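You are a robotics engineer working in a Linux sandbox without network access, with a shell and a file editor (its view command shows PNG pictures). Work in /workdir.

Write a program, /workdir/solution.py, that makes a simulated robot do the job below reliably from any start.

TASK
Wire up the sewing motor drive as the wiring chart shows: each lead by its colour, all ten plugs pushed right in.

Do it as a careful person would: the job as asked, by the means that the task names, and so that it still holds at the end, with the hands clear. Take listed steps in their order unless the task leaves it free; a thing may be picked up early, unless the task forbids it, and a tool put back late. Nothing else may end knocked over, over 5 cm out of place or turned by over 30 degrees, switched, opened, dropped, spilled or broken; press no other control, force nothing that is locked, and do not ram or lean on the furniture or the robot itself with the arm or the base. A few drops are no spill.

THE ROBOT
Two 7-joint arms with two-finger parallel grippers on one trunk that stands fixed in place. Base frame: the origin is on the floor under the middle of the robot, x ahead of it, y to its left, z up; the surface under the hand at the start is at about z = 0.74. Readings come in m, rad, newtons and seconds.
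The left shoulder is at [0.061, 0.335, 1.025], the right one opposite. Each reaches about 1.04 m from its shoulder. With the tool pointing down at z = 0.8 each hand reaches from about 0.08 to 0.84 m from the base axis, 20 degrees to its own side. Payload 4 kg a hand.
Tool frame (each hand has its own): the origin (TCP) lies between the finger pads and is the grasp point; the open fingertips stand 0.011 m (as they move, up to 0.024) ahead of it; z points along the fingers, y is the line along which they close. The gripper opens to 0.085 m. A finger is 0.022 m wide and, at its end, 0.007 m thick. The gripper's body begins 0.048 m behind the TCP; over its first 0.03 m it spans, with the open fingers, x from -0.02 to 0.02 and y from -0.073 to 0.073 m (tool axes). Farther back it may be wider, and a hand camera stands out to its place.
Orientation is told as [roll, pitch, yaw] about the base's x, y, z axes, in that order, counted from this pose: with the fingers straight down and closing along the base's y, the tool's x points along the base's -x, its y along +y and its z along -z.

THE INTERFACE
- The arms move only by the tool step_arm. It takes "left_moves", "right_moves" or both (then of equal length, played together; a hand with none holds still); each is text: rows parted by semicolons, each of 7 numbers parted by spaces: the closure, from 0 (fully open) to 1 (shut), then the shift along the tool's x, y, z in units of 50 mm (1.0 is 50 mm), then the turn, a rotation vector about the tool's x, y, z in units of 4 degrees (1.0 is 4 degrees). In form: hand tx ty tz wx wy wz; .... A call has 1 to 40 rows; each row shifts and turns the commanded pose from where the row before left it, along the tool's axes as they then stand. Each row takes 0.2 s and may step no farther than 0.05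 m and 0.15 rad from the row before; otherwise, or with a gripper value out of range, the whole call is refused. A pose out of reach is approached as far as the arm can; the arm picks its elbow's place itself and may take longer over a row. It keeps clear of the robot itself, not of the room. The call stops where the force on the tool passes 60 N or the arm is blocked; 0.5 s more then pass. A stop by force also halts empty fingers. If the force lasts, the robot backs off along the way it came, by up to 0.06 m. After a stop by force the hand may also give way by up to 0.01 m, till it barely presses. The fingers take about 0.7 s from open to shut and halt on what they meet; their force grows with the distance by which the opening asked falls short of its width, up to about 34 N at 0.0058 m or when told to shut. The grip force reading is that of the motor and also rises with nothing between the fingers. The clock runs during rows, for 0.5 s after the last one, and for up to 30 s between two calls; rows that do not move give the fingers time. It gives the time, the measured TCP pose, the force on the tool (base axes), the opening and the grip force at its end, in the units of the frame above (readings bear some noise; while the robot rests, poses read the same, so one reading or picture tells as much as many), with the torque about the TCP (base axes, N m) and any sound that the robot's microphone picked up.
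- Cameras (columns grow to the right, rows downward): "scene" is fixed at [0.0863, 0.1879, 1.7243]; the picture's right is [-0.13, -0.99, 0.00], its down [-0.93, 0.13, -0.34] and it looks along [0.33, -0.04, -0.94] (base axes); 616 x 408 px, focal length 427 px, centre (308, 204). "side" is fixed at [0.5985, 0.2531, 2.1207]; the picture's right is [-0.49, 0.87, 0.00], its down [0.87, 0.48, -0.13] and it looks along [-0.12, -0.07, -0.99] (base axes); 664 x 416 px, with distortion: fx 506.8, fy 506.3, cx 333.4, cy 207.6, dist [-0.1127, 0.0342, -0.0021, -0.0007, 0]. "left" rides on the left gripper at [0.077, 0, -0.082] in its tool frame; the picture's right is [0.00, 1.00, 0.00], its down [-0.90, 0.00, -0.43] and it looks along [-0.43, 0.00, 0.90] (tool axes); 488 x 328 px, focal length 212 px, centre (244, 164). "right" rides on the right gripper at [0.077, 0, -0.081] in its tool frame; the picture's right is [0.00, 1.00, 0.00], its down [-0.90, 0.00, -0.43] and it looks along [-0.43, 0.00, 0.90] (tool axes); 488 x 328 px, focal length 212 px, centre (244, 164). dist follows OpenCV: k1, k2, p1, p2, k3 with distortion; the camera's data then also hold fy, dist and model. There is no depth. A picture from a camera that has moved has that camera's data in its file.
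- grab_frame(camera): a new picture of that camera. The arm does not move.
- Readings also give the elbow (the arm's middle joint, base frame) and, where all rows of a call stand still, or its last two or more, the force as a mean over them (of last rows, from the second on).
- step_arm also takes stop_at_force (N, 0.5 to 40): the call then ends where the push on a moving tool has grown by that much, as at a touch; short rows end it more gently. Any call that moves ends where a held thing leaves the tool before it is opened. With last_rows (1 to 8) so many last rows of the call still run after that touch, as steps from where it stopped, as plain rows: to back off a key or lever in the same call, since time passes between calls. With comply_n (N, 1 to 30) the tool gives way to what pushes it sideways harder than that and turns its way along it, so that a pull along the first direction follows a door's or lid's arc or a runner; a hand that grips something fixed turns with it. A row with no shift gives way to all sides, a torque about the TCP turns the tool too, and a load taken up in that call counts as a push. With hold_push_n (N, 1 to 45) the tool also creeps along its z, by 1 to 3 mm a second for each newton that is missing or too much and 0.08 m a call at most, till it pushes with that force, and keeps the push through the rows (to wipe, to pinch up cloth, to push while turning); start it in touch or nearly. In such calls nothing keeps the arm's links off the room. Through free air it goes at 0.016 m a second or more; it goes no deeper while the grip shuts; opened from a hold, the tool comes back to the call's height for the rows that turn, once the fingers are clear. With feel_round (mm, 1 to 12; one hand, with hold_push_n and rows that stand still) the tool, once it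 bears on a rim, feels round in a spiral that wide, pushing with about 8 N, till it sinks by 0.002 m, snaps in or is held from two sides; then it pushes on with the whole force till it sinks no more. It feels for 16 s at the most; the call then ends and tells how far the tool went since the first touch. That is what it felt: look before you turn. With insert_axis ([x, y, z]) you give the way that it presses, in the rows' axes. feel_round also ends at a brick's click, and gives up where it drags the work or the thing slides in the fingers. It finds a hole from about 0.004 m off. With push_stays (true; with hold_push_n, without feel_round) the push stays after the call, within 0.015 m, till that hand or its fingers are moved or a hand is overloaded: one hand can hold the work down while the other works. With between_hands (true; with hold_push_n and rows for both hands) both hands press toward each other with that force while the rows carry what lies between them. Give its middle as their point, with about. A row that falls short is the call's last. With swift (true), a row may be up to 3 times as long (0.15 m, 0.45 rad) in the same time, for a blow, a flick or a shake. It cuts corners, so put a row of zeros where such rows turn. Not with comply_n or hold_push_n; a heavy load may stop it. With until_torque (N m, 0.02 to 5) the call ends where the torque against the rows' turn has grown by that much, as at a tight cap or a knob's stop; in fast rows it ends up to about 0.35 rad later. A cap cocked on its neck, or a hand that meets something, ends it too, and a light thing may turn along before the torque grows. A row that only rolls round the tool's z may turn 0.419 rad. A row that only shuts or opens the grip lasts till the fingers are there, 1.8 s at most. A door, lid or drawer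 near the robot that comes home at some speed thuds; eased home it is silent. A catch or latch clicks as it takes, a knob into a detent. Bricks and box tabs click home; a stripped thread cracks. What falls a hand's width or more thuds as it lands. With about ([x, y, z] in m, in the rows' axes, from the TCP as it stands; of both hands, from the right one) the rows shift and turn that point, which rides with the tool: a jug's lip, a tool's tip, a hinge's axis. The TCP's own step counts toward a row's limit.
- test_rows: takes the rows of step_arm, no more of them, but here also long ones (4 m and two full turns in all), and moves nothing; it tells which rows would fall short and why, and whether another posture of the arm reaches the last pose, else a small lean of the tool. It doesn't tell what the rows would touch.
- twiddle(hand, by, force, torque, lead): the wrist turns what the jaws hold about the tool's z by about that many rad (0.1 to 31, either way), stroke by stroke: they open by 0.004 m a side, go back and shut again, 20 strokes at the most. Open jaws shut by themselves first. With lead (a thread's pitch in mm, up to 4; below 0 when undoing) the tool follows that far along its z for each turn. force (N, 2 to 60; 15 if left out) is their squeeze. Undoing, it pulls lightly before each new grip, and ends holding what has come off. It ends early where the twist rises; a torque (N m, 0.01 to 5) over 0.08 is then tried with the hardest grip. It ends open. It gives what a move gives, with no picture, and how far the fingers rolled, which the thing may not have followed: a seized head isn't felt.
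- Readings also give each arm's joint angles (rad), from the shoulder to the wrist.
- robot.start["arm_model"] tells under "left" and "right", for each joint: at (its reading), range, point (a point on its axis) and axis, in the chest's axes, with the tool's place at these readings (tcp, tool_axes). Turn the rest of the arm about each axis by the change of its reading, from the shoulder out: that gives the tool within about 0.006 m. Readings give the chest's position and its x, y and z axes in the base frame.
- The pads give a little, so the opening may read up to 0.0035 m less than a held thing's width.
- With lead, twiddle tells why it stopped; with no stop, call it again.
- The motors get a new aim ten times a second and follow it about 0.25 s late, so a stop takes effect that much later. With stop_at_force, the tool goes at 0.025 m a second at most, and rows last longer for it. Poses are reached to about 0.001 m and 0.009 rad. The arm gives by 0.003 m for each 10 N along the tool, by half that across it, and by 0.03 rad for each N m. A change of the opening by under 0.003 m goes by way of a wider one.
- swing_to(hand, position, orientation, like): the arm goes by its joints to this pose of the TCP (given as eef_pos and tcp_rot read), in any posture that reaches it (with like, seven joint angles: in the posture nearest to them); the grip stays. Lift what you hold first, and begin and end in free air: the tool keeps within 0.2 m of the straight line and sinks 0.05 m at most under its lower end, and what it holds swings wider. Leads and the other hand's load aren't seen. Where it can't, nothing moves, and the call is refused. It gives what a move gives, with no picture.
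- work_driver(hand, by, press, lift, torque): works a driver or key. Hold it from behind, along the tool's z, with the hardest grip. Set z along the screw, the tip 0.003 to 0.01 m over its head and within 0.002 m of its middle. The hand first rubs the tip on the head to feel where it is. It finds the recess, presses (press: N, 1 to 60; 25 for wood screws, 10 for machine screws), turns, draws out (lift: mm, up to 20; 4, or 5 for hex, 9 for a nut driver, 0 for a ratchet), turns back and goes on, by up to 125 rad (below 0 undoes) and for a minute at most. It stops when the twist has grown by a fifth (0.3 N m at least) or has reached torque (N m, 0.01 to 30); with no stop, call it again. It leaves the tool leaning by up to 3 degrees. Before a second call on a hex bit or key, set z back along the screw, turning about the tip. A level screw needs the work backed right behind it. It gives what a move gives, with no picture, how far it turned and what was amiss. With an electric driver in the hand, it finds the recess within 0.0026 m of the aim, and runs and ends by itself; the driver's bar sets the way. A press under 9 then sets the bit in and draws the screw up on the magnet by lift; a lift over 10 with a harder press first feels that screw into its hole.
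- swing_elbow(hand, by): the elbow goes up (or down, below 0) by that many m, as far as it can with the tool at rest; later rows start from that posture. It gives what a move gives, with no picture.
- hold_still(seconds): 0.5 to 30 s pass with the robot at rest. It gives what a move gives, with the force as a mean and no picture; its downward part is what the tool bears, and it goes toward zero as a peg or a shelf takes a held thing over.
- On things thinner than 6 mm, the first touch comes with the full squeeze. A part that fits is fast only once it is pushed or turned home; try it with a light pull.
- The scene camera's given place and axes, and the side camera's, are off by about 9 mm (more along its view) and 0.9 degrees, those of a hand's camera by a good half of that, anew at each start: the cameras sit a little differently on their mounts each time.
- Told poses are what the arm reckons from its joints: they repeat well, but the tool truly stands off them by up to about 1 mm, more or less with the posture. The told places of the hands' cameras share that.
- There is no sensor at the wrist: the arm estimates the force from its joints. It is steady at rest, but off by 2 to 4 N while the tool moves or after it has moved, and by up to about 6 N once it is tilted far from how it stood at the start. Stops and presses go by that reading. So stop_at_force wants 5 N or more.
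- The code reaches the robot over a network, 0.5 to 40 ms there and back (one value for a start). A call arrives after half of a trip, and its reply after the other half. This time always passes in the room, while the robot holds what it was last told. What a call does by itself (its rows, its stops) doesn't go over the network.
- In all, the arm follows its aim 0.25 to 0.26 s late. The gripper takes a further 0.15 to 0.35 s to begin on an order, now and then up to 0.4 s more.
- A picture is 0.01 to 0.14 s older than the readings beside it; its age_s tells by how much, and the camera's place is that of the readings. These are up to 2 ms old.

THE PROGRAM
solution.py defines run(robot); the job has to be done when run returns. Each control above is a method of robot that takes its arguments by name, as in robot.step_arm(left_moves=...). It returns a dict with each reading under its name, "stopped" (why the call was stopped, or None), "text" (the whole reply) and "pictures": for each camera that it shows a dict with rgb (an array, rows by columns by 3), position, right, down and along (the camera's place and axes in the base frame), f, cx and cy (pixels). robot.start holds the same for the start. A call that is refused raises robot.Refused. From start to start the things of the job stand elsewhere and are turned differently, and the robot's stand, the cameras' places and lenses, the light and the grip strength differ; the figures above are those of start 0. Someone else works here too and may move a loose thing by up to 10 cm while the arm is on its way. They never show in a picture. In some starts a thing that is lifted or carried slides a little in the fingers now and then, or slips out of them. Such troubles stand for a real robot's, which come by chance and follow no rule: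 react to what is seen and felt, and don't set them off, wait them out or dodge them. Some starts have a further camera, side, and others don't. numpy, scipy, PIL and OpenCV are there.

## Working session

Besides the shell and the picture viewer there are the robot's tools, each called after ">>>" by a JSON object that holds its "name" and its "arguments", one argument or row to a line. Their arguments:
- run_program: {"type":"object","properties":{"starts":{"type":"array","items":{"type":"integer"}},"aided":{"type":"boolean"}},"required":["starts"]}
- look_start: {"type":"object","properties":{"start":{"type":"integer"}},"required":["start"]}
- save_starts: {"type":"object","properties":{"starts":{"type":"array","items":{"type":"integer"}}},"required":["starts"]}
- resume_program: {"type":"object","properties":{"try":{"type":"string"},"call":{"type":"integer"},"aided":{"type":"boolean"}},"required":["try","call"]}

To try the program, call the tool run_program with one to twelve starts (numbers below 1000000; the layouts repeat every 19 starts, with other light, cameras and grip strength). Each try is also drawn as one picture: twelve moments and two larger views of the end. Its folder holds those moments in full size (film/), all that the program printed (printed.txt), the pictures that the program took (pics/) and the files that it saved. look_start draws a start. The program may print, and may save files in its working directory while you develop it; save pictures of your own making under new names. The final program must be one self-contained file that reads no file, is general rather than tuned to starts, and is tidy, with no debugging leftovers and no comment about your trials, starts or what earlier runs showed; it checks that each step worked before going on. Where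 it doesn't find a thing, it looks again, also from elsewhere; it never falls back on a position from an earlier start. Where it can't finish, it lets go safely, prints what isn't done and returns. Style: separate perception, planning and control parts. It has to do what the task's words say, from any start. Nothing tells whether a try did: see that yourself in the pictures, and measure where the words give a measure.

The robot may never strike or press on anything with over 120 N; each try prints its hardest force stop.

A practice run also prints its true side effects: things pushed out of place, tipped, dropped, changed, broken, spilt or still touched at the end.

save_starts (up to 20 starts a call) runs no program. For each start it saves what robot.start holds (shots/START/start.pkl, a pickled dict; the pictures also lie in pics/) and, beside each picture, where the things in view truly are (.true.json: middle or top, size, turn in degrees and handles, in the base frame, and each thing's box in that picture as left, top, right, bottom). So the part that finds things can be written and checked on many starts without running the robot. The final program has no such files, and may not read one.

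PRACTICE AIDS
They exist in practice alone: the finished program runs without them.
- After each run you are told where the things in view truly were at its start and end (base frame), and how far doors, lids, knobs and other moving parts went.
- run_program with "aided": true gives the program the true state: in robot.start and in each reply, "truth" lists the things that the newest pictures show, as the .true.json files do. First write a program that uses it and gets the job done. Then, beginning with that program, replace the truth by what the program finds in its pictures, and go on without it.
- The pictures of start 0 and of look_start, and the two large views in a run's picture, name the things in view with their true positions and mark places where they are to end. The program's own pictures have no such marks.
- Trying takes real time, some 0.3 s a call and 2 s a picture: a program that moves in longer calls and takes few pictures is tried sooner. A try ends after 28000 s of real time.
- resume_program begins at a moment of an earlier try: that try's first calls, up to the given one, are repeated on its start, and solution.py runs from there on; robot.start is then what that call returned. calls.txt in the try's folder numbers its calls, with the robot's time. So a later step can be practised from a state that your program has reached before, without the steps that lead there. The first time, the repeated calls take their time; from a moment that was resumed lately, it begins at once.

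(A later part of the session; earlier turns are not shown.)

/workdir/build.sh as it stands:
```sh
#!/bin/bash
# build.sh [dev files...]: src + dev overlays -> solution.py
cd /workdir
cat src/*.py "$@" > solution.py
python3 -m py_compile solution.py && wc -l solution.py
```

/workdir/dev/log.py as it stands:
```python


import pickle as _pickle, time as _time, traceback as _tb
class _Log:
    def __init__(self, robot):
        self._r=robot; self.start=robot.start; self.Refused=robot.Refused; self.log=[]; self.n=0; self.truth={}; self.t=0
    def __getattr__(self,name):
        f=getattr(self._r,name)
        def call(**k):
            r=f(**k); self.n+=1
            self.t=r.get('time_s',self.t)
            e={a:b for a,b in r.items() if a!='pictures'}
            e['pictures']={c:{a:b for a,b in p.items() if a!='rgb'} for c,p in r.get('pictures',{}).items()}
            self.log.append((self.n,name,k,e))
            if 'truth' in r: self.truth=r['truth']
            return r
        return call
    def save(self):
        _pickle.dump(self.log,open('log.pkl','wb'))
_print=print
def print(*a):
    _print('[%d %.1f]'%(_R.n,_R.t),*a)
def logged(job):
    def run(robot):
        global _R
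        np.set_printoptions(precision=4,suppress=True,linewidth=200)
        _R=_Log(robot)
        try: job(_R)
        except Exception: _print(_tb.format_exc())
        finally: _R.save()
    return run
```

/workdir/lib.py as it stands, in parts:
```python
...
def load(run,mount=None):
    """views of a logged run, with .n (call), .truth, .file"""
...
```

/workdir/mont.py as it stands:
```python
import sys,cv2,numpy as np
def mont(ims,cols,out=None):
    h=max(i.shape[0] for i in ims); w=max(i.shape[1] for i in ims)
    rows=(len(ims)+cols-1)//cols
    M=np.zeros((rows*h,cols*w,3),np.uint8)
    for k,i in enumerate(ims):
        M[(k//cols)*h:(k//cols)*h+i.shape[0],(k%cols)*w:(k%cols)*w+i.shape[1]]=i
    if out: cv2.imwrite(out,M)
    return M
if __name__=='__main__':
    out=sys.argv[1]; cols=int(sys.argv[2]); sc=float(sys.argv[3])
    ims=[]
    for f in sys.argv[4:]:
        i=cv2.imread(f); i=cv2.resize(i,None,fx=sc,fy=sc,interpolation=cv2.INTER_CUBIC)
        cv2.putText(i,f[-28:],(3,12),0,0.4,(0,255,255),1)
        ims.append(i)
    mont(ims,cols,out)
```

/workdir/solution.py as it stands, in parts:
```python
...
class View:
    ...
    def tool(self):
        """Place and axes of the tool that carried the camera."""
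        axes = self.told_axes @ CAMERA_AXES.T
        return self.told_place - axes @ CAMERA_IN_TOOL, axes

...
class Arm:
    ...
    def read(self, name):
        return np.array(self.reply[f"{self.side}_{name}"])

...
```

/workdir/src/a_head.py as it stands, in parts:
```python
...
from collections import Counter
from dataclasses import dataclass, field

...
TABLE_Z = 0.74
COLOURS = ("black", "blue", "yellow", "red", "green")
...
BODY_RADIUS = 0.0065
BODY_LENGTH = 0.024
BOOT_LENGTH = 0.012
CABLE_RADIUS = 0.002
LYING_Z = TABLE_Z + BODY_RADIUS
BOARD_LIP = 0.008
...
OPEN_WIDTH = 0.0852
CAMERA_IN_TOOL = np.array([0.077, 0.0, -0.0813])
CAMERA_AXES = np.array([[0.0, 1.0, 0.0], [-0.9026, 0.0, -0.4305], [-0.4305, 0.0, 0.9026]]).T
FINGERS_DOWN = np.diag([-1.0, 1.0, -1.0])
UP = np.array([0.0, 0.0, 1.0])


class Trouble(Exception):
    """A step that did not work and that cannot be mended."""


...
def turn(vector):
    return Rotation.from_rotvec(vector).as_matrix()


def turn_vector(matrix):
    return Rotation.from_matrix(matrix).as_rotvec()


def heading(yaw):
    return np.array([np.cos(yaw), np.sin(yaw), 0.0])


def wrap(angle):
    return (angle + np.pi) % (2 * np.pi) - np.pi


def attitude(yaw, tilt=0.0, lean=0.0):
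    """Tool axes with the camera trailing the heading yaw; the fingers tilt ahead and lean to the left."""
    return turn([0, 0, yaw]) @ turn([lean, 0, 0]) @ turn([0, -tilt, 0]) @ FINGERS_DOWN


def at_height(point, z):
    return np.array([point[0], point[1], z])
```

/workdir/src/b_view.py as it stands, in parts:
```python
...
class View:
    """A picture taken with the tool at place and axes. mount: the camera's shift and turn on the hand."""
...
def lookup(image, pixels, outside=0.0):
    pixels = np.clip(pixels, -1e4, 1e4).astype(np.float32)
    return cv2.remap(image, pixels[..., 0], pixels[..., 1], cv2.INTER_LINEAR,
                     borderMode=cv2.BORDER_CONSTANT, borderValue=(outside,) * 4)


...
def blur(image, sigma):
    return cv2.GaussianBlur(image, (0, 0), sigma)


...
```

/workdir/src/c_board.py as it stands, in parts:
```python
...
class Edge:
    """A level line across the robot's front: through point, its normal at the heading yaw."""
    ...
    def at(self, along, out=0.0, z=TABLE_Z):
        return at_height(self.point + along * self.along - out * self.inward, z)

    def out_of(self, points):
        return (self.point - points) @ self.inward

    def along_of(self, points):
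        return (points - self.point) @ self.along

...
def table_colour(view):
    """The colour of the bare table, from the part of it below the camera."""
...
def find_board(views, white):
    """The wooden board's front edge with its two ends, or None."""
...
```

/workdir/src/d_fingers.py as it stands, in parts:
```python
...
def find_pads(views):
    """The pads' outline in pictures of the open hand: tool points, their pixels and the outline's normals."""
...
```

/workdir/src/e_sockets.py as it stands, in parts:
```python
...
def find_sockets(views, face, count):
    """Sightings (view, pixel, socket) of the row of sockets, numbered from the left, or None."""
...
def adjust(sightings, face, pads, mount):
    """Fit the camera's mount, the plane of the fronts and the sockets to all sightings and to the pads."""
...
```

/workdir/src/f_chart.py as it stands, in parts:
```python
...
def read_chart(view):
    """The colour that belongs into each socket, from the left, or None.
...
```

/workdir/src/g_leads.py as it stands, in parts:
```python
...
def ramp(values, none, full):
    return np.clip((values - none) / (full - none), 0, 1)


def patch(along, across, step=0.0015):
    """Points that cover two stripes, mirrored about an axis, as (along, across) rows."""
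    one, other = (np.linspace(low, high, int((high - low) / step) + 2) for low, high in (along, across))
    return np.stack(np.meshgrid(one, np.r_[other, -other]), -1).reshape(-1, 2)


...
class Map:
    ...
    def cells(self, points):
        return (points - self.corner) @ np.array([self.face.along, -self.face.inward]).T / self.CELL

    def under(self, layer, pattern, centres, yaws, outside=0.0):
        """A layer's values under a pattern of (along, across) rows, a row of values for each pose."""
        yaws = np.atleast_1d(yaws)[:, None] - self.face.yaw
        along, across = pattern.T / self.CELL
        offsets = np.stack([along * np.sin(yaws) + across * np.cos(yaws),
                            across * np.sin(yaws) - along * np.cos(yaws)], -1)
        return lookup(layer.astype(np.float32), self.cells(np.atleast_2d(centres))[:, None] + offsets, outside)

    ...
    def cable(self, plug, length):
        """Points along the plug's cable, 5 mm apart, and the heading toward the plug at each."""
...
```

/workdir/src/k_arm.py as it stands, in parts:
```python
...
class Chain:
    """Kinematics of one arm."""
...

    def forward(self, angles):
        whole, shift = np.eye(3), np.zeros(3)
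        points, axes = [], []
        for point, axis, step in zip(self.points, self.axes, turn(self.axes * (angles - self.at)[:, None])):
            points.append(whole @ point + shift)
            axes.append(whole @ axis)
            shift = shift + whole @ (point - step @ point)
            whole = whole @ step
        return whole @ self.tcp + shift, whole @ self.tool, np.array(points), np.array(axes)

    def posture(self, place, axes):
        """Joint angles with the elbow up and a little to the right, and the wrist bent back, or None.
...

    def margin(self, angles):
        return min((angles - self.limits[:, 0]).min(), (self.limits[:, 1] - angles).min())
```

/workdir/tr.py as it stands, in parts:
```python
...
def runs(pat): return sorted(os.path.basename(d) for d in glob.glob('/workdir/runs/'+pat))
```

```bash
cd /workdir && cat > src/l_plan.py <<'EOF'


# ------------------------------------------------------------------ planning: grips

@dataclass
class Socket:
    number: int
    place: np.ndarray
    colour: int
    filled: bool = False


@dataclass
class Grip:
    """How the fingers take a lying plug or cable. gap: from the table to the shut fingers' lowest corner."""
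    point: np.ndarray
    radius: float
    opening: float
    yaw: float
    tilt: float = 0.0
    lean: float = 0.0
    gap: float = 0.0
    cost: float = 0.0

    @property
    def axes(self):
        return attitude(self.yaw, self.tilt, self.lean)

    @property
    def hold(self):
        """Where the gripped point lies in the tool frame."""
        x, up = FINGER_HALF * np.clip(3 * (self.tilt - np.clip(self.tilt, -TILT, TILT)), -0.7, 0.7), self.axes[2]
        corner = np.array([FINGER_HALF, self.radius + FINGER_THICKNESS])
        lowest = FINGERTIP * up[2] - corner @ np.abs(up[:2]) - x * up[0]
        return np.array([x, 0.0, (lowest - self.gap + self.radius) / up[2]])

    @property
    def place(self):
        return at_height(self.point, TABLE_Z + self.radius) - self.axes @ self.hold


def hand_outline(opening):
    """Points on the outside of the hand and of its camera (tool frame)."""
    back, half = np.arange(0.0, 0.16, 0.008), opening / 2
    wide = np.interp(back, [0.0, 0.02, 0.047, 0.09, 0.11, 0.16], [0.007 + half, 0.01 + half, 0.031 + half, 0.066, 0.066, 0.045])
    deep = np.interp(back, [0.03, 0.04, 0.09, 0.1], [FINGER_HALF, 0.018, 0.02, 0.04])
    quarter = np.vstack([np.c_[np.full_like(back, FINGER_HALF), wide, FINGERTIP - back],
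                         np.c_[deep, np.minimum(wide, 0.03), FINGERTIP - back]])
    camera = CAMERA_IN_TOOL + np.array(list(product((-0.025, 0.025), repeat=3)))
    return np.vstack([camera] + [quarter * [x, y, 1] for x, y in product((-1, 1), repeat=2)])


class Planner:
    """Chooses grips and resting places on a map of the table."""

    def __init__(self, table, sockets, chain, failed):
        self.table, self.face, self.sockets, self.chain, self.failed = table, table.face, sockets, chain, failed
        self.to_bulky = ndimage.distance_transform_edt(~table.bulky).astype(np.float32) * table.CELL
        right, left = self.face.right, self.face.left
        # Each block: its span along the board, how far it stands out from the fronts, and its height.
        blocks = [(right, left, BOARD_LIP, 0.018), (right, left, 0.0, 0.09), (-9, 9, -0.05, 0.14), (left + 0.13, 9, 9, 9)]
        seated = [self.face.along_of(socket.place) for socket in sockets if socket.filled]
        self.blocks = np.array(blocks + [(along - 0.007, along + 0.007, 0.05, 0.048) for along in seated]).T

    def clearance(self, place, axes, opening):
        """The least room between the hand and what is not a loose lead."""
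        points = place + hand_outline(opening) @ axes.T
        along, out, height = (part[:, None] for part in
                              (self.face.along_of(points), self.face.out_of(points), points[:, 2] - TABLE_Z))
        first, last, stands_out, top = self.blocks
        to_blocks = np.max([first - along, along - last, out - stands_out, height - top], 0)
        to_bulky = np.maximum(lookup(self.to_bulky, self.table.cells(points)[:, None], 1.0), height - 0.08)
        return min(to_blocks.min(), to_bulky.min())

    def possible(self, grip, room=0.004):
        place, axes = grip.place, grip.axes
        return (self.chain.reaches(place, axes) and abs(wrap(grip.yaw - self.face.yaw)) < 3.05
                and self.clearance(place, axes, grip.opening) > room)

    def crowding(self, colour, grips):
        """For each grip, the share of the fingers' way that other leads take up."""
        others = np.delete(self.table.leads, colour, 0).max(0)
        shares = np.zeros(len(grips))
        for radius, opening in {(grip.radius, grip.opening) for grip in grips}:
            alike = [index for index, grip in enumerate(grips) if (grip.radius, grip.opening) == (radius, opening)]
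            poses = np.array([grips[index].point for index in alike]), [grips[index].yaw for index in alike]
            for layer, inner in ((others, radius - 0.002), (self.table.leads[colour], radius + 0.005)):
                way = patch((-FINGER_HALF, FINGER_HALF), (inner, opening / 2 + FINGER_THICKNESS))
                shares[alike] += ramp(self.table.under(layer, way, *poses), 0.5, 0.9).mean(1)
        return shares

    def failures(self, grip):
        return sum(np.linalg.norm((grip.point - other.point)[:2]) < 0.015 and grip.radius == other.radius
                   for other in self.failed)

    def cheapest(self, grips):
        return next((grip for grip in sorted(grips, key=lambda each: each.cost) if self.possible(grip)), None)

    def wiring_grip(self, plug):
        """A deep grip that is good for pushing the plug in, or None. Its cost tells how crowded it is."""
        point = plug.centre - GRIP_BEHIND * heading(plug.yaw)
        grips = [Grip(point, BODY_RADIUS, opening, plug.yaw, TILT, lean)
                 for opening in (0.025, 0.02) for lean in (0.0, 0.08, -0.08)]
        for grip, share in zip(grips, self.crowding(plug.colour, grips)):
            grip.cost = 25 * share + self.failures(grip) / 2 + abs(grip.lean) + 0.1 * (grip.opening < 0.025)
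        return self.cheapest(grips)

    def shifting_grip(self, plug):
        """A grip on the plug or its cable that is good for moving the plug elsewhere, or None."""
        grips = [Grip(plug.centre + shift * heading(plug.yaw), BODY_RADIUS, opening, plug.yaw + back, 0.0, lean, gap,
                      cost=abs(lean) + 10 * abs(shift) + 0.1 * back + 100 * max(gap, 0) + 0.1 * (opening < 0.024))
                 for shift, opening, back in product((0.0, 0.008, -0.008), (0.024, 0.02), (0.0, np.pi))
                 for lean, gap in [(0.0, 0.004)] + [(lean, -0.0005) for lean in np.radians([0, 8, -8, 14, -14, 20, -20])]]
        points, yaws = self.table.cable(plug, 0.22)
        for index in range(2, len(points), 2):
            grips += [Grip(points[index], CABLE_RADIUS, 0.015, yaws[index] + back + askew, tilt, lean, -0.0005,
                           cost=0.5 + 0.03 * index + 2 * abs(lean) + abs(askew) + abs(tilt))
                      for back, askew, tilt, lean in
                      product((0.0, np.pi), (0.0, 0.3, -0.3), (0.0, 0.45, -0.45), (0.0, 0.14, -0.14))]
        for grip, share in zip(grips, self.crowding(plug.colour, grips)):
            grip.cost += (2 if grip.gap > CABLE_RADIUS else 20) * share + self.failures(grip)
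        return self.cheapest(grips)

    def resting_grip(self, plug, grip):
        """The grip as it will be when the plug is laid down at a free place, or None."""
        span = np.arange(-0.15, 0.151, 0.01)
        ahead, aside, twists = (part.ravel() for part in np.meshgrid(span, span, np.radians(np.arange(-90, 91, 30))))
        shifts = np.c_[ahead, aside, 0 * ahead]
        centres = grip.point + shifts + Rotation.from_euler("z", twists[:, None]).apply(plug.centre - grip.point)
        yaws, out = plug.yaw + twists, self.face.out_of(centres)
        taken = np.maximum(np.delete(self.table.leads, plug.colour, 0).max(0), ~self.table.seen | self.table.bulky)
        costs = (12 * self.table.under(blur(taken, 3.0), patch((-0.03, 0.025), (0.002, 0.028), 0.005), centres, yaws, 1.0).mean(1)
                 + 4 * np.linalg.norm(shifts, axis=1) + 3 * np.maximum(-shifts @ heading(plug.yaw), 0)
                 + 0.4 * np.abs(twists) + 40 * np.maximum(np.abs(out - 0.145) - 0.055, 0))
        for socket in self.sockets:
            if socket.filled and socket.colour == plug.colour:
                costs += 40 * np.maximum(np.linalg.norm(centres - socket.place, axis=1) - 0.27, 0)
        for index in np.argsort(costs)[:1500]:
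            resting = replace(grip, point=grip.point + shifts[index], yaw=grip.yaw + twists[index], gap=0.003)
            later = Grip(centres[index], BODY_RADIUS, 0.025, yaws[index], TILT)
            if np.linalg.norm(centres[index] - plug.centre) > 0.02 and self.possible(resting) and self.possible(later, 0.02):
                return resting
        return None

    def next_plug(self, colours):
        """The plug to deal with next and its socket, or None.

        A lead that is half done comes first, then the one nearest to the board, since the finished
        leads come to lie over that part of the table. Of its plugs, one that leaves no room for
        the hand comes first, then the one whose way to its socket draws the lead along.
        """
        leads = []
        for colour in colours:
            free = [socket for socket in self.sockets if socket.colour == colour and not socket.filled]
            plugs = sorted(self.table.plugs(colour)[:len(free)], key=lambda plug: -self.face.along_of(plug.centre))
            if free and len(plugs) == len(free):
                leads.append((len(free) + min(self.face.out_of(plug.centre) for plug in plugs), list(zip(plugs, free))))
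        if not leads:
            return None
        pairs = min(leads, key=lambda lead: lead[0])[1]
        middle = np.mean([plug.centre for plug, _ in pairs], 0)
        return max(pairs, key=lambda pair: (self.wiring_grip(pair[0]) is None, np.linalg.norm(pair[1].place - middle)))
EOF
python3 - <<'EOF'
s=open('/workdir/src/a_head.py').read()
s=s.replace("from dataclasses import dataclass, field","from dataclasses import dataclass, replace\nfrom itertools import product")
s=s.replace("CABLE_RADIUS =","PIN_LENGTHS = (0.0095, 0.0095, 0.0095, 0.0095, 0.014)\nCABLE_RADIUS =")
s=s.replace("CAMERA_IN_TOOL =","FINGERTIP = 0.024\nFINGER_HALF = 0.011\nFINGER_THICKNESS = 0.007\nCAMERA_IN_TOOL =")
s=s.replace("UP = np.array([0.0, 0.0, 1.0])\n","""UP = np.array([0.0, 0.0, 1.0])

# A plug is held a little behind its middle, with the fingers tilted so that the hand keeps off the fronts.
GRIP_BEHIND = 0.004
TILT = 0.14
""")
open('/workdir/src/a_head.py','w').write(s)
s=open('/workdir/src/k_arm.py').read()
s=s.replace('''    def forward(self''','''    def reaches(self, place, axes):
        """Whether the tool gets there from the working posture, with some stretch and some roll to spare."""
        reach, ahead = self.reach(place, axes), -axes[:, 0]
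        roll = wrap(np.arctan2(ahead[1], ahead[0]) - np.arctan2(reach[1], reach[0]))
        return 0.22 < np.linalg.norm(reach) < 0.69 and abs(roll) < 2.35

    def forward(self''')
a=s.index("\n    def margin")
s=s[:a]
open('/workdir/src/k_arm.py','w').write(s)
EOF
cat > src/m_arm.py <<'EOF'


# ------------------------------------------------------------------ control: one arm

class Arm:
    """One arm with its hand and camera. place and axes are the measured pose of the tool."""

    def __init__(self, robot, side):
        self.robot, self.side = robot, side
        self.chain = Chain(robot.start, side)
        self.opening = OPEN_WIDTH
        self.mount = np.zeros(6)
        self.note(robot.start)

    def note(self, reply):
        """Take in the readings. False if the arm was stopped or fell short."""
        self.text = reply.get("text") or ""
        self.place = np.array(reply[f"{self.side}_eef_pos"])
        self.axes = Rotation.from_euler("xyz", reply[f"{self.side}_tcp_rot"]).as_matrix() @ FINGERS_DOWN
        self.width = reply[f"{self.side}_gripper_width"]
        return reply.get("stopped") is None and "out of reach" not in self.text

    def rows(self, poses, step):
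        """Rows that lead in straight lines through the poses."""
        rows, start, start_axes = [], self.place, self.axes
        for place, axes in poses:
            twist = turn_vector(start_axes.T @ axes)
            count = int(max(1, np.ceil(np.linalg.norm(place - start) / step), np.ceil(np.linalg.norm(twist) / 0.148)))
            for index in range(count):
                shift = (start_axes @ turn(twist * index / count)).T @ (place - start) / count
                rows.append(np.r_[shift / 0.05, np.degrees(twist / count) / 4])
            start, start_axes = place, axes
        return rows

    def play(self, rows, **options):
        closure = 1 - self.opening / OPEN_WIDTH
        text = "; ".join(" ".join(f"{value:.5f}" for value in (closure, *row)) for row in rows)
        return self.note(self.robot.step_arm(**{f"{self.side}_moves": text}, **options))

    def move(self, *poses, opening=None, step=0.045, **options):
        """Go through the poses. False if the arm was stopped or fell short."""
        if opening is not None:
            self.opening = opening
        rows = self.rows(poses, step)
        return all(self.play(rows[first:first + 40], **options) for first in range(0, len(rows), 40))

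    def shift(self, by, **options):
        return self.move((self.place + by, self.axes), **options)

    def grip(self, opening):
        self.opening = opening
        self.play([np.zeros(6)] * 2)

    def swing(self, place, axes):
        """Go to a pose by the joints, into the working posture."""
        return self.note(self.robot.swing_to(
            hand=self.side, position=place.tolist(),
            orientation=Rotation.from_matrix(axes @ FINGERS_DOWN).as_euler("xyz").tolist(),
            like=self.chain.posture(place, axes).tolist()))

    def look(self):
        picture = self.robot.grab_frame(camera=self.side)["pictures"][self.side]
        return View(picture, self.place, self.axes, self.mount)
EOF
cat > src/n_job.py <<'EOF'


# ------------------------------------------------------------------ control: the job

class Job:
    """The left hand surveys the bench and then wires it, plug by plug."""

    def __init__(self, robot):
        self.arm, self.idle_arm = Arm(robot, "left"), Arm(robot, "right")
        self.face = self.white = None
        self.sockets, self.failed = [], []

    def look_from(self, place, axes):
        if not self.arm.move((place, axes), opening=OPEN_WIDTH):
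            print("The hand fell short of a viewpoint.")
        return self.arm.look()

    def survey(self):
        """Find the board, read the chart, and measure the sockets and the camera's place on the hand."""
        self.idle_arm.move((np.array([0.3, -0.52, 1.05]), attitude(0.0)))
        self.arm.swing(np.array([0.48, 0.1, 1.02]), attitude(0.0))
        views = [self.arm.look()]
        self.white = table_colour(views[0])
        edge = find_board(views, self.white)
        middle = (edge.left + edge.right) / 2
        views.append(self.look_from(edge.at(middle + 0.03, 0.0, 0.99), attitude(edge.yaw, 0.87)))
        colours = read_chart(views[-1])
        near = [self.look_from(edge.at(along, 0.03, 0.85), attitude(edge.yaw, 0.43))
                for along in np.linspace(edge.right + 0.09, edge.left - 0.07, 6)]
        pads, mount = find_pads(views + near)
        for view in near:
            view.mount = mount
        face = replace(edge, point=edge.at(0.0, -0.003))
        self.arm.mount, self.face, places, _ = adjust(find_sockets(near, face, len(colours)), face, pads, mount)
        self.sockets = [Socket(index + 1, place + 0.0007 * UP, colour)
                        for index, (place, colour) in enumerate(zip(places, colours))]
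        self.arm.move((self.face.at(self.face.along_of(self.arm.place), 0.1, 0.93), attitude(self.face.yaw)))

    def overview(self, round_):
        """A map of the table; the viewpoints differ a little from round to round."""
        face, table = self.face, Map(self.face, self.white)
        middle = (face.left + face.right) / 2 + 0.025 * np.sin(2 * round_)
        for along in sorted((middle + 0.17, middle - 0.12), key=lambda each: abs(each - face.along_of(self.arm.place))):
            table.add(self.look_from(face.at(along, 0.135 + 0.01 * np.cos(2 * round_), 0.97), attitude(face.yaw)))
        return table

    def planner(self, table):
        return Planner(table, self.sockets, self.arm.chain, self.failed)

    def look_closely(self, table, plug, grip):
        """The plug as a near picture shows it, or None if it is not there."""
        face = self.face
        spot = (plug.centre + grip.point) / 2 + 0.035 * heading(grip.yaw)
        place = face.at(min(face.along_of(spot), face.left + 0.05), max(face.out_of(spot), 0.06), 0.865)
        while not self.arm.chain.reaches(place, attitude(grip.yaw)) and face.out_of(place) < 0.2:
            place = place - 0.01 * face.inward
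        table.add(self.look_from(place, attitude(grip.yaw)))
        return next((each for each in table.plugs(plug.colour) if np.linalg.norm(each.centre - plug.centre) < 0.025), None)

    def take(self, grip):
        """Close the fingers on the lead. If they don't hold it as planned, they let go and come up again."""
        arm, place, axes = self.arm, grip.place, grip.axes
        above = place - 0.025 * axes[:, 2]
        arm.move((at_height(above, arm.place[2]), axes), (above + 0.02 * UP, axes), opening=grip.opening)
        arm.move((above, axes), step=0.01)
        arm.move((place, axes), step=0.004, stop_at_force=14)
        if np.linalg.norm(arm.place - place) < 0.004:
            arm.grip(0.0)
            if 0.5 * grip.radius < arm.width < 2 * grip.radius + 0.0015 + 0.004 * (grip.tilt != TILT):
                return True
        print(f"The grip failed: {arm.width * 1000:.1f} mm wide, {np.linalg.norm(arm.place - place) * 1000:.1f} mm off.")
        self.failed.append(grip)
        self.let_go(grip.opening)
        return False

    def let_go(self, opening):
        arm = self.arm
        arm.grip(opening)
        above = arm.place - 0.03 * arm.axes[:, 2]
        arm.move((above, arm.axes), (at_height(above, 0.88), arm.axes), step=0.025)

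    def lay_down(self, grip):
        arm, place, axes = self.arm, grip.place, grip.axes
        arm.move((at_height(place, arm.place[2]), axes), (place + 0.015 * UP, axes), step=0.025)
        arm.move((place, axes), step=0.004, stop_at_force=10)
        self.let_go(grip.opening)

    def shift_plug(self, planner, plug):
        """Lay the plug where the fingers can take it well."""
        grip = planner.shifting_grip(plug)
        resting = grip and planner.resting_grip(plug, grip)
        trace("shift", plug, grip, resting)
        if resting and self.take(grip):
            above = self.arm.place - 0.02 * self.arm.axes[:, 2]
            self.arm.move((above, grip.axes), (above + 0.03 * UP, grip.axes), step=0.015)
            self.lay_down(resting)

    def socket_axes(self, socket):
        """The hand's attitude at a socket: it leans toward the shoulder as far as the reach asks for."""
        for lean in np.radians(np.arange(0, 31, 3)):
            axes = attitude(self.face.yaw, TILT, -lean)
            if self.arm.chain.reaches(socket.place + axes @ [0.01, 0.0, -FINGERTIP], axes):
                break
        return axes

    def wire(self, plug, grip, socket):
        """Take the plug and push it into the socket."""
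        arm, face = self.arm, self.face
        if not self.take(grip):
            return
        pin = PIN_LENGTHS[plug.colour]
        tip = (plug.centre + (BODY_LENGTH / 2 + pin) * heading(plug.yaw) - arm.place) @ arm.axes * [1, 0, 1]
        axes = self.socket_axes(socket)

        def before(out, up=0.0):
            return socket.place - out * face.inward + up * UP - axes @ tip, axes

        arm.shift(0.02 * UP, step=0.01)
        trace("lifted", plug, tip, arm.look())
        lifted = at_height(arm.place, 0.845)
        turning = face.at(face.along_of(lifted), max(face.out_of(lifted), 0.09), 0.845)
        arm.move((lifted, grip.axes), (turning, grip.axes), before(0.06, 0.045), before(0.015, 0.03), before(0.008), step=0.03)
        trace("before", plug, tip, arm.look())
        arm.move(before(0.004), step=0.004)
        arm.move(before(-pin - 0.03), step=0.002, stop_at_force=17)
        depth = -face.out_of(arm.place + arm.axes @ tip)
        trace("pushed", plug, depth - pin, arm.text)
        if "snap" not in arm.text:
            arm.move(before(0.002), step=0.004)
            arm.play([np.zeros(6)] * 3, hold_push_n=20, feel_round=6, insert_axis=(face.inward @ arm.axes).tolist())
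            depth = -face.out_of(arm.place + arm.axes @ tip)
            trace("felt", plug, depth - pin, arm.text)
        if "snap" in arm.text:
            socket.filled = True
            self.let_go(0.025)
            trace("seated", plug, socket, arm.look())
        else:
            arm.shift(-0.03 * face.inward, step=0.01)
            arm.shift(0.03 * UP)
            self.lay_down(Grip(face.at(face.along_of(socket.place), 0.13), BODY_RADIUS, 0.025, face.yaw, TILT, gap=0.003))

    def attend(self, table, plug, socket):
        """Look at the plug from near by, then wire it or shift it."""
        planner = self.planner(table)
        grip = planner.wiring_grip(plug) or planner.shifting_grip(plug)
        plug = grip and self.look_closely(table, plug, grip)
        if not plug:
            trace("lost", None)
            return
        planner = self.planner(table)
        grip = planner.wiring_grip(plug)
        trace("close", plug, grip, table)
        if grip and grip.cost < 1:
            self.wire(plug, grip, socket)
        else:
            self.shift_plug(planner, plug)

    def work(self):
        self.survey()
        spent = Counter()
        for round_ in range(ROUNDS):
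            colours = {socket.colour for socket in self.sockets if not socket.filled and spent[socket.colour] < 8}
            if not colours:
                break
            table = self.overview(round_)
            pair = self.planner(table).next_plug(colours)
            trace("overview", pair and pair[0], pair, table)
            if pair:
                spent[pair[0].colour] += 1
                self.attend(table, *pair)
        self.overview(0)
EOF
cat > dev/trace.py <<'EOF'

ROUNDS=26
_TR=[]
def _true_plug(colour,near):
    T=[t for t in _R.truth if t['name']==COLOURS[colour]+' plug'] if _R.truth else []
    return min(T,key=lambda t:np.linalg.norm(t['centre']-near)) if T else None
def _mm(v): return np.round(np.asarray(v)*1000,1)
def _g(g): return g and 'r%.1f o%.0f yaw%.0f t%.0f l%.0f gap%.1f cost%.2f out%.3f al%.3f'%(g.radius*1e3,g.opening*1e3,np.degrees(wrap(g.yaw)),np.degrees(g.tilt),np.degrees(g.lean),g.gap*1e3,g.cost,_J.face.out_of(g.point),_J.face.along_of(g.point))
def _note(*a):
    _TR.append('[%d %.1f] '%(_R.n,_R.t)+' '.join(str(x) for x in a))
def trace(what,plug,*a):
    arm=_J.arm; c=COLOURS[plug.colour] if plug else ''
    if what=='overview': _note(what,c,a[0] and (a[0][1].number,plug.centre[:2].round(3),round(np.degrees(plug.yaw)),round(float(plug.score),2)))
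    elif what=='close':
        t=_true_plug(plug.colour,plug.centre)
        e=t and plug.centre-t['centre']
        _note(' ',what,'score %.2f'%plug.score,t and _mm([e@heading(plug.yaw),e@heading(plug.yaw+np.pi/2),e[2]]),_g(a[0]))
    elif what=='shift': _note(' ',what,_g(a[0]),'->',_g(a[1]))
    elif what in('lifted','before'):
        t=_true_plug(plug.colour,arm.place)
        _note(' ',what,'w%.1f'%(arm.width*1e3),'tip',_mm(a[0]),t and ('true',_mm((t['centre']-arm.place)@arm.axes),t['tilt']))
    elif what in('pushed','felt'):
        _note(' ',what,'depth-pin',_mm(a[0]),'F',_R.log[-1][3]['left_ft_force'],'snap' in a[1],(_R.log[-1][3]['stopped'] or '')[:60] if 'snap' not in a[1] else '')
    elif what=='seated':
        t=_true_plug(plug.colour,a[0].place)
        _note(' ',what,t and (_mm(t['centre']-a[0].place),t['tilt']))
    else: _note(' ',what,c,*a)
def _job(robot):
    global _J
    _J=Job(robot)
    try: _J.work()
    finally:
        _pickle.dump(dict(mount=_J.arm.mount,face=_J.face and _J.face.__dict__,white=_J.white,sockets=[s.__dict__ for s in _J.sockets]),open('cal.pkl','wb'))
        open('trace.txt','w').write('\n'.join(_TR)+'\n')
        print('filled',sum(s.filled for s in _J.sockets))
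run=logged(_job)
EOF
sed -i 's/^    _print(.\[%d %.1f\].%(_R.n,_R.t),\*a)/    _print("[%d %.1f]"%(_R.n,_R.t),*a); _note(*a)/' dev/log.py; grep -n "_note" dev/log.py
./build.sh dev/log.py dev/trace.py
cat > t6.py <<'EOF'
from lib import *
import time
C=pickle.load(open('cal2.pkl','rb'))
st=pickle.load(open('shots/0/start.pkl','rb')); chain=Chain(st,'left')
def g_(g,face): return g and 'r%.1f o%.0f yaw%.0f t%.0f l%.0f gap%.1f cost%.2f out%.3f al%.3f'%(g.radius*1e3,g.opening*1e3,np.degrees(wrap(g.yaw)),np.degrees(g.tilt),np.degrees(g.lean),g.gap*1e3,g.cost,face.out_of(g.point),face.along_of(g.point))
for r in runs('008*'):
    mo,fd,white,so=C[r]; face=Edge(**fd); V=load(r,mo)
    m=Map(face,white)
    for v in V[8:10]: m.add(v)
    S=[Socket(i+1,p,c) for i,(p,c) in enumerate(zip(so,[0,1,0,2,1,3,4,2,3,4]))]
    P=Planner(m,S,chain,[])
    p,s=P.next_plug(range(5)); print(r,'first',COLOURS[p.colour],s.number)
    for c in range(5):
        for p in m.plugs(c)[:2]:
            g=P.wiring_grip(p)
            if not g or g.cost>=1:
                t=time.time(); sg=P.shifting_grip(p); rg=sg and P.resting_grip(p,sg)
                print('  ',COLOURS[c],'out%.3f'%face.out_of(p.centre),g and round(g.cost,1),'|',g_(sg,face),'->',rg and ((rg.point-sg.point)[:2].round(2),round(np.degrees(rg.yaw-sg.yaw))),round(time.time()-t,1))
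EOF
python3 t6.py
```

```text
22:    _print("[%d %.1f]"%(_R.n,_R.t),*a); _note(*a)
1025 solution.py
008_start10 first blue 2
   black out0.046 None | r6.5 o24 yaw-92 t0 l14 gap-0.5 cost0.24 out0.046 al-0.252 -> (array([-0.05,  0.  ]), 0) 0.1
   black out0.171 None | r2.0 o15 yaw-16 t0 l0 gap-0.5 cost0.74 out0.108 al0.031 -> (array([0., 0.]), -90) 0.1
   blue out0.025 None | r2.0 o15 yaw74 t26 l-8 gap-0.5 cost1.83 out0.046 al0.080 -> (array([-0.07,  0.02]), 0) 0.2
   blue out0.013 None | r2.0 o15 yaw-72 t26 l8 gap-0.5 cost2.19 out0.045 al0.008 -> (array([-0.08, -0.02]), 0) 0.1
008_start19 first black 3
   black out0.052 None | r6.5 o24 yaw-75 t0 l14 gap-0.5 cost0.24 out0.052 al-0.171 -> (array([-0.04, -0.01]), 0) 0.1
   black out0.105 2.6 | r6.5 o24 yaw90 t0 l0 gap4.0 cost0.62 out0.105 al0.200 -> (array([-0.09,  0.1 ]), 0) 0.1
   blue out0.063 3.5 | r2.0 o15 yaw-84 t0 l8 gap-0.5 cost1.01 out0.067 al-0.009 -> (array([-0.05, -0.05]), 0) 0.1
008_start2 first black 3
   black out0.034 None | r6.5 o24 yaw-80 t0 l20 gap-0.5 cost0.43 out0.035 al-0.232 -> (array([-0.06, -0.09]), 0) 0.1
   blue out0.060 None | r6.5 o24 yaw93 t0 l-8 gap-0.5 cost0.14 out0.060 al0.220 -> (array([-0.03,  0.  ]), 0) 0.0
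   blue out0.036 None | r6.5 o20 yaw-72 t0 l20 gap-0.5 cost1.26 out0.036 al-0.154 -> (array([-0.15, -0.1 ]), 0) 0.1
008_start20 first green 7
   blue out0.061 None | r2.0 o15 yaw94 t0 l-8 gap-0.5 cost0.84 out0.061 al0.122 -> (array([-0.05,  0.02]), 0) 0.1
   green out0.049 None | r6.5 o24 yaw82 t0 l-14 gap-0.5 cost0.24 out0.049 al0.293 -> (array([-0.05,  0.01]), 0) 0.1
008_start23 first yellow 4
   black out0.108 None | r6.5 o24 yaw-92 t0 l14 gap-0.5 cost0.32 out0.108 al-0.269 -> (array([-0.03,  0.01]), 0) 0.1
   blue out0.052 None | r6.5 o24 yaw91 t0 l-14 gap-0.5 cost0.24 out0.052 al0.158 -> (array([-0.07,  0.08]), 0) 0.1
   blue out0.047 None | r6.5 o24 yaw-87 t0 l14 gap-0.5 cost0.32 out0.047 al-0.210 -> (array([-0.1 , -0.02]), 0) 0.1
008_start28 first black 1
   black out0.036 None | r6.5 o24 yaw-90 t0 l20 gap-0.5 cost0.35 out0.036 al-0.306 -> (array([-0.06, -0.01]), 0) 0.1
   black out0.027 None | r2.0 o15 yaw-56 t26 l8 gap-0.5 cost3.63 out0.036 al-0.114 -> (array([-0.1 ,  0.04]), 0) 0.3
   yellow out0.233 None | r6.5 o24 yaw108 t0 l14 gap-0.5 cost0.31 out0.233 al0.099 -> (array([0.1 , 0.05]), 0) 0.1
   red out0.182 2.3 | r2.0 o15 yaw-84 t0 l0 gap-0.5 cost0.56 out0.181 al-0.024 -> (array([0.03, 0.01]), 0) 0.1
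   green out0.073 2.2 | r6.5 o24 yaw-86 t0 l0 gap-0.5 cost0.17 out0.072 al-0.178 -> (array([-0.05,  0.03]), 0) 0.1
008_start3 first blue 2
   black out0.094 1.0 | r2.0 o15 yaw94 t0 l0 gap-0.5 cost0.56 out0.093 al0.072 -> (array([-0.04,  0.05]), 0) 0.1
   blue out0.046 None | r6.5 o24 yaw91 t0 l-14 gap-0.5 cost0.24 out0.046 al0.238 -> (array([-0.05,  0.04]), 0) 0.1
   blue out0.034 None | r6.5 o24 yaw-84 t0 l20 gap-0.5 cost0.35 out0.034 al-0.137 -> (array([-0.1 , -0.09]), 0) 0.1
   yellow out0.153 3.0 | r6.5 o24 yaw87 t0 l0 gap4.0 cost0.66 out0.153 al0.082 -> (array([-0.05,  0.  ]), 0) 0.1
   red out0.186 2.3 | r6.5 o20 yaw-94 t0 l0 gap-0.5 cost0.50 out0.187 al-0.088 -> (array([-0.01, -0.06]), 0) 0.1
008_start30 first black 1
   black out0.044 None | r6.5 o24 yaw-80 t0 l14 gap-0.5 cost0.24 out0.044 al-0.252 -> (array([-0.05, -0.01]), 0) 0.1
   black out0.021 None | r2.0 o15 yaw63 t26 l-8 gap-0.5 cost1.35 out0.039 al0.078 -> (array([-0.13,  0.05]), 0) 0.1
   blue out0.021 None | r2.0 o15 yaw-47 t26 l0 gap-0.5 cost1.61 out0.039 al-0.069 -> (array([-0.07, -0.03]), 0) 0.1
   yellow out0.230 None | r6.5 o24 yaw105 t0 l14 gap-0.5 cost0.24 out0.230 al0.117 -> (array([0.07, 0.05]), 0) 0.1
008_start5 first blue 5
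   blue out0.040 None | r6.5 o24 yaw-82 t0 l20 gap-0.5 cost0.35 out0.040 al-0.114 -> (array([-0.06, -0.1 ]), 0) 0.1
008_start6 first blue 2
   black out0.142 None | r2.0 o15 yaw-58 t0 l0 gap-0.5 cost0.62 out0.127 al0.095 -> (array([-0.01,  0.09]), 0) 0.1
   blue out0.041 None | r6.5 o24 yaw92 t0 l-20 gap-0.5 cost0.35 out0.041 al0.273 -> (array([-0.05,  0.  ]), 0) 0.1
   blue out0.027 None | r2.0 o15 yaw-123 t-26 l8 gap-0.5 cost1.95 out0.034 al-0.010 -> (array([-0.08, -0.11]), 0) 0.2
008_start7 first blue 5
   black out0.056 None | r6.5 o24 yaw-84 t0 l20 gap-0.5 cost0.35 out0.056 al-0.276 -> (array([-0.04, -0.01]), 0) 0.1
   black out0.079 3.2 | r6.5 o24 yaw87 t0 l0 gap4.0 cost0.67 out0.079 al0.106 -> (array([-0.02,  0.02]), 0) 0.0
   blue out0.039 None | r6.5 o24 yaw-81 t0 l20 gap-0.5 cost0.43 out0.038 al-0.178 -> (array([-0.07, -0.03]), 0) 0.0
008_start8 first blue 2
   black out0.104 3.0 | r6.5 o24 yaw95 t0 l0 gap4.0 cost0.66 out0.104 al0.081 -> (array([-0.04,  0.1 ]), 0) 0.1
   blue out0.041 None | r6.5 o24 yaw91 t0 l-20 gap-0.5 cost0.35 out0.041 al0.242 -> (array([-0.05,  0.04]), 0) 0.1
   blue out0.031 None | r2.0 o15 yaw-60 t26 l8 gap-0.5 cost1.65 out0.038 al-0.090 -> (array([-0.15, -0.02]), 0) 0.1
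```

```bash
cd /workdir && sed -i 's/abs(roll) < 2.35/abs(roll) < 2.45/' src/k_arm.py && ./build.sh dev/log.py dev/trace.py
```

```text
1025 solution.py
```

>>> {"name": "run_program", "arguments": {
  "starts": [5,10],
  "aided": true
}}

```text
start 5: the program ran to its end; ended at 628 s after 429 calls; force stops 0; side effects: none; picture: runs/009_start5/film.png
truly, at the start (base frame, m): black lead middle [0.422, 0.042, 0.742]; black plug middle [0.407, 0.227, 0.746], turned -170.0 degrees; black plug middle [0.441, -0.142, 0.746], turned -167.0 degrees; yellow lead middle [0.379, -0.031, 0.742]; yellow plug middle [0.394, 0.155, 0.746], turned -178.0 degrees; yellow plug middle [0.364, -0.217, 0.746], turned -176.0 degrees; blue lead middle [0.443, 0.122, 0.742]; blue plug middle [0.421, 0.307, 0.746], turned -173.0 degrees; blue plug middle [0.465, -0.062, 0.746], turned -173.0 degrees; red lead middle [0.282, 0.091, 0.742]; red plug middle [0.298, 0.277, 0.746], turned -180.0 degrees; red plug middle [0.266, -0.095, 0.746], turned -179.0 degrees; green lead middle [0.361, 0.178, 0.742]; green plug middle [0.36, 0.366, 0.746], turned -173.0 degrees; green plug middle [0.341, -0.01, 0.746], turned 170.0 degrees; case lid middle [0.5, -0.355, 0.776], turned -180.0 degrees
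truly, at the end (base frame, m): black lead middle [0.417, 0.256, 0.773]; black plug middle [0.49, 0.344, 0.782], turned -45.0 degrees; black plug middle [0.492, 0.19, 0.782], turned -88.0 degrees; yellow lead middle [0.385, 0.041, 0.753]; yellow plug middle [0.492, 0.15, 0.782], turned -124.0 degrees; yellow plug middle [0.364, -0.136, 0.748], turned 29.0 degrees; blue lead middle [0.401, 0.187, 0.764]; blue plug middle [0.492, 0.263, 0.782], turned -89.0 degrees; blue plug middle [0.492, 0.11, 0.782], turned -95.0 degrees; red lead middle [0.401, -0.02, 0.764]; red plug middle [0.492, 0.07, 0.782], turned 94.0 degrees; red plug middle [0.492, -0.109, 0.782], turned -46.0 degrees; green lead middle [0.403, -0.07, 0.76]; green plug middle [0.494, 0.03, 0.782], turned 87.0 degrees; green plug middle [0.494, -0.157, 0.782], turned 39.0 degrees; red button tube middle [0.282, -0.5, 0.762], turned -90.0 degrees
[110 168.1] The grip failed: 20.1 mm wide, 12.2 mm off.
[429 628.0] filled 9

start 10: the program ran to its end; ended at 535 s after 360 calls; force stops 0; side effects: none; picture: runs/009_start10/film.png
truly, at the start (base frame, m): black lead middle [0.496, -0.023, 0.747]; black plug middle [0.385, 0.094, 0.749], turned 174.0 degrees; black plug middle [0.51, -0.199, 0.746], turned 176.0 degrees; yellow lead middle [0.398, -0.054, 0.742]; yellow plug middle [0.391, 0.132, 0.746], turned -78.0 degrees; yellow plug middle [0.401, -0.241, 0.746], turned -173.0 degrees; blue lead middle [0.519, 0.065, 0.743]; blue plug middle [0.53, 0.25, 0.746], turned -18.0 degrees; blue plug middle [0.542, -0.119, 0.747], turned 168.0 degrees; red lead middle [0.378, 0.065, 0.742]; red plug middle [0.382, 0.251, 0.746], turned -174.0 degrees; red plug middle [0.375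, -0.122, 0.746], turned -175.0 degrees; green lead middle [0.422, 0.105, 0.742]; green plug middle [0.422, 0.294, 0.746], turned -175.0 degrees; green plug middle [0.423, -0.084, 0.746], turned -173.0 degrees; case lid middle [0.55, -0.405, 0.776], turned -180.0 degrees
truly, at the end (base frame, m): black lead middle [0.471, -0.009, 0.748]; black plug middle [0.385, 0.045, 0.748], turned 142.0 degrees; black plug middle [0.462, -0.18, 0.747], turned 165.0 degrees; yellow lead middle [0.452, 0.006, 0.763]; yellow plug middle [0.542, 0.1, 0.782], turned -153.0 degrees; yellow plug middle [0.542, -0.087, 0.782], turned 89.0 degrees; blue lead middle [0.451, 0.131, 0.764]; blue plug middle [0.542, 0.213, 0.782], turned 80.0 degrees; blue plug middle [0.542, 0.06, 0.782], turned 93.0 degrees; red lead middle [0.451, -0.069, 0.765]; red plug middle [0.542, 0.02, 0.782], turned 105.0 degrees; red plug middle [0.542, -0.159, 0.782], turned 82.0 degrees; green lead middle [0.452, -0.113, 0.763]; green plug middle [0.544, -0.02, 0.782], turned 90.0 degrees; green plug middle [0.544, -0.207, 0.782], turned 89.0 degrees; red button tube middle [0.332, -0.55, 0.762], turned -90.0 degrees
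[360 535.0] filled 8
```

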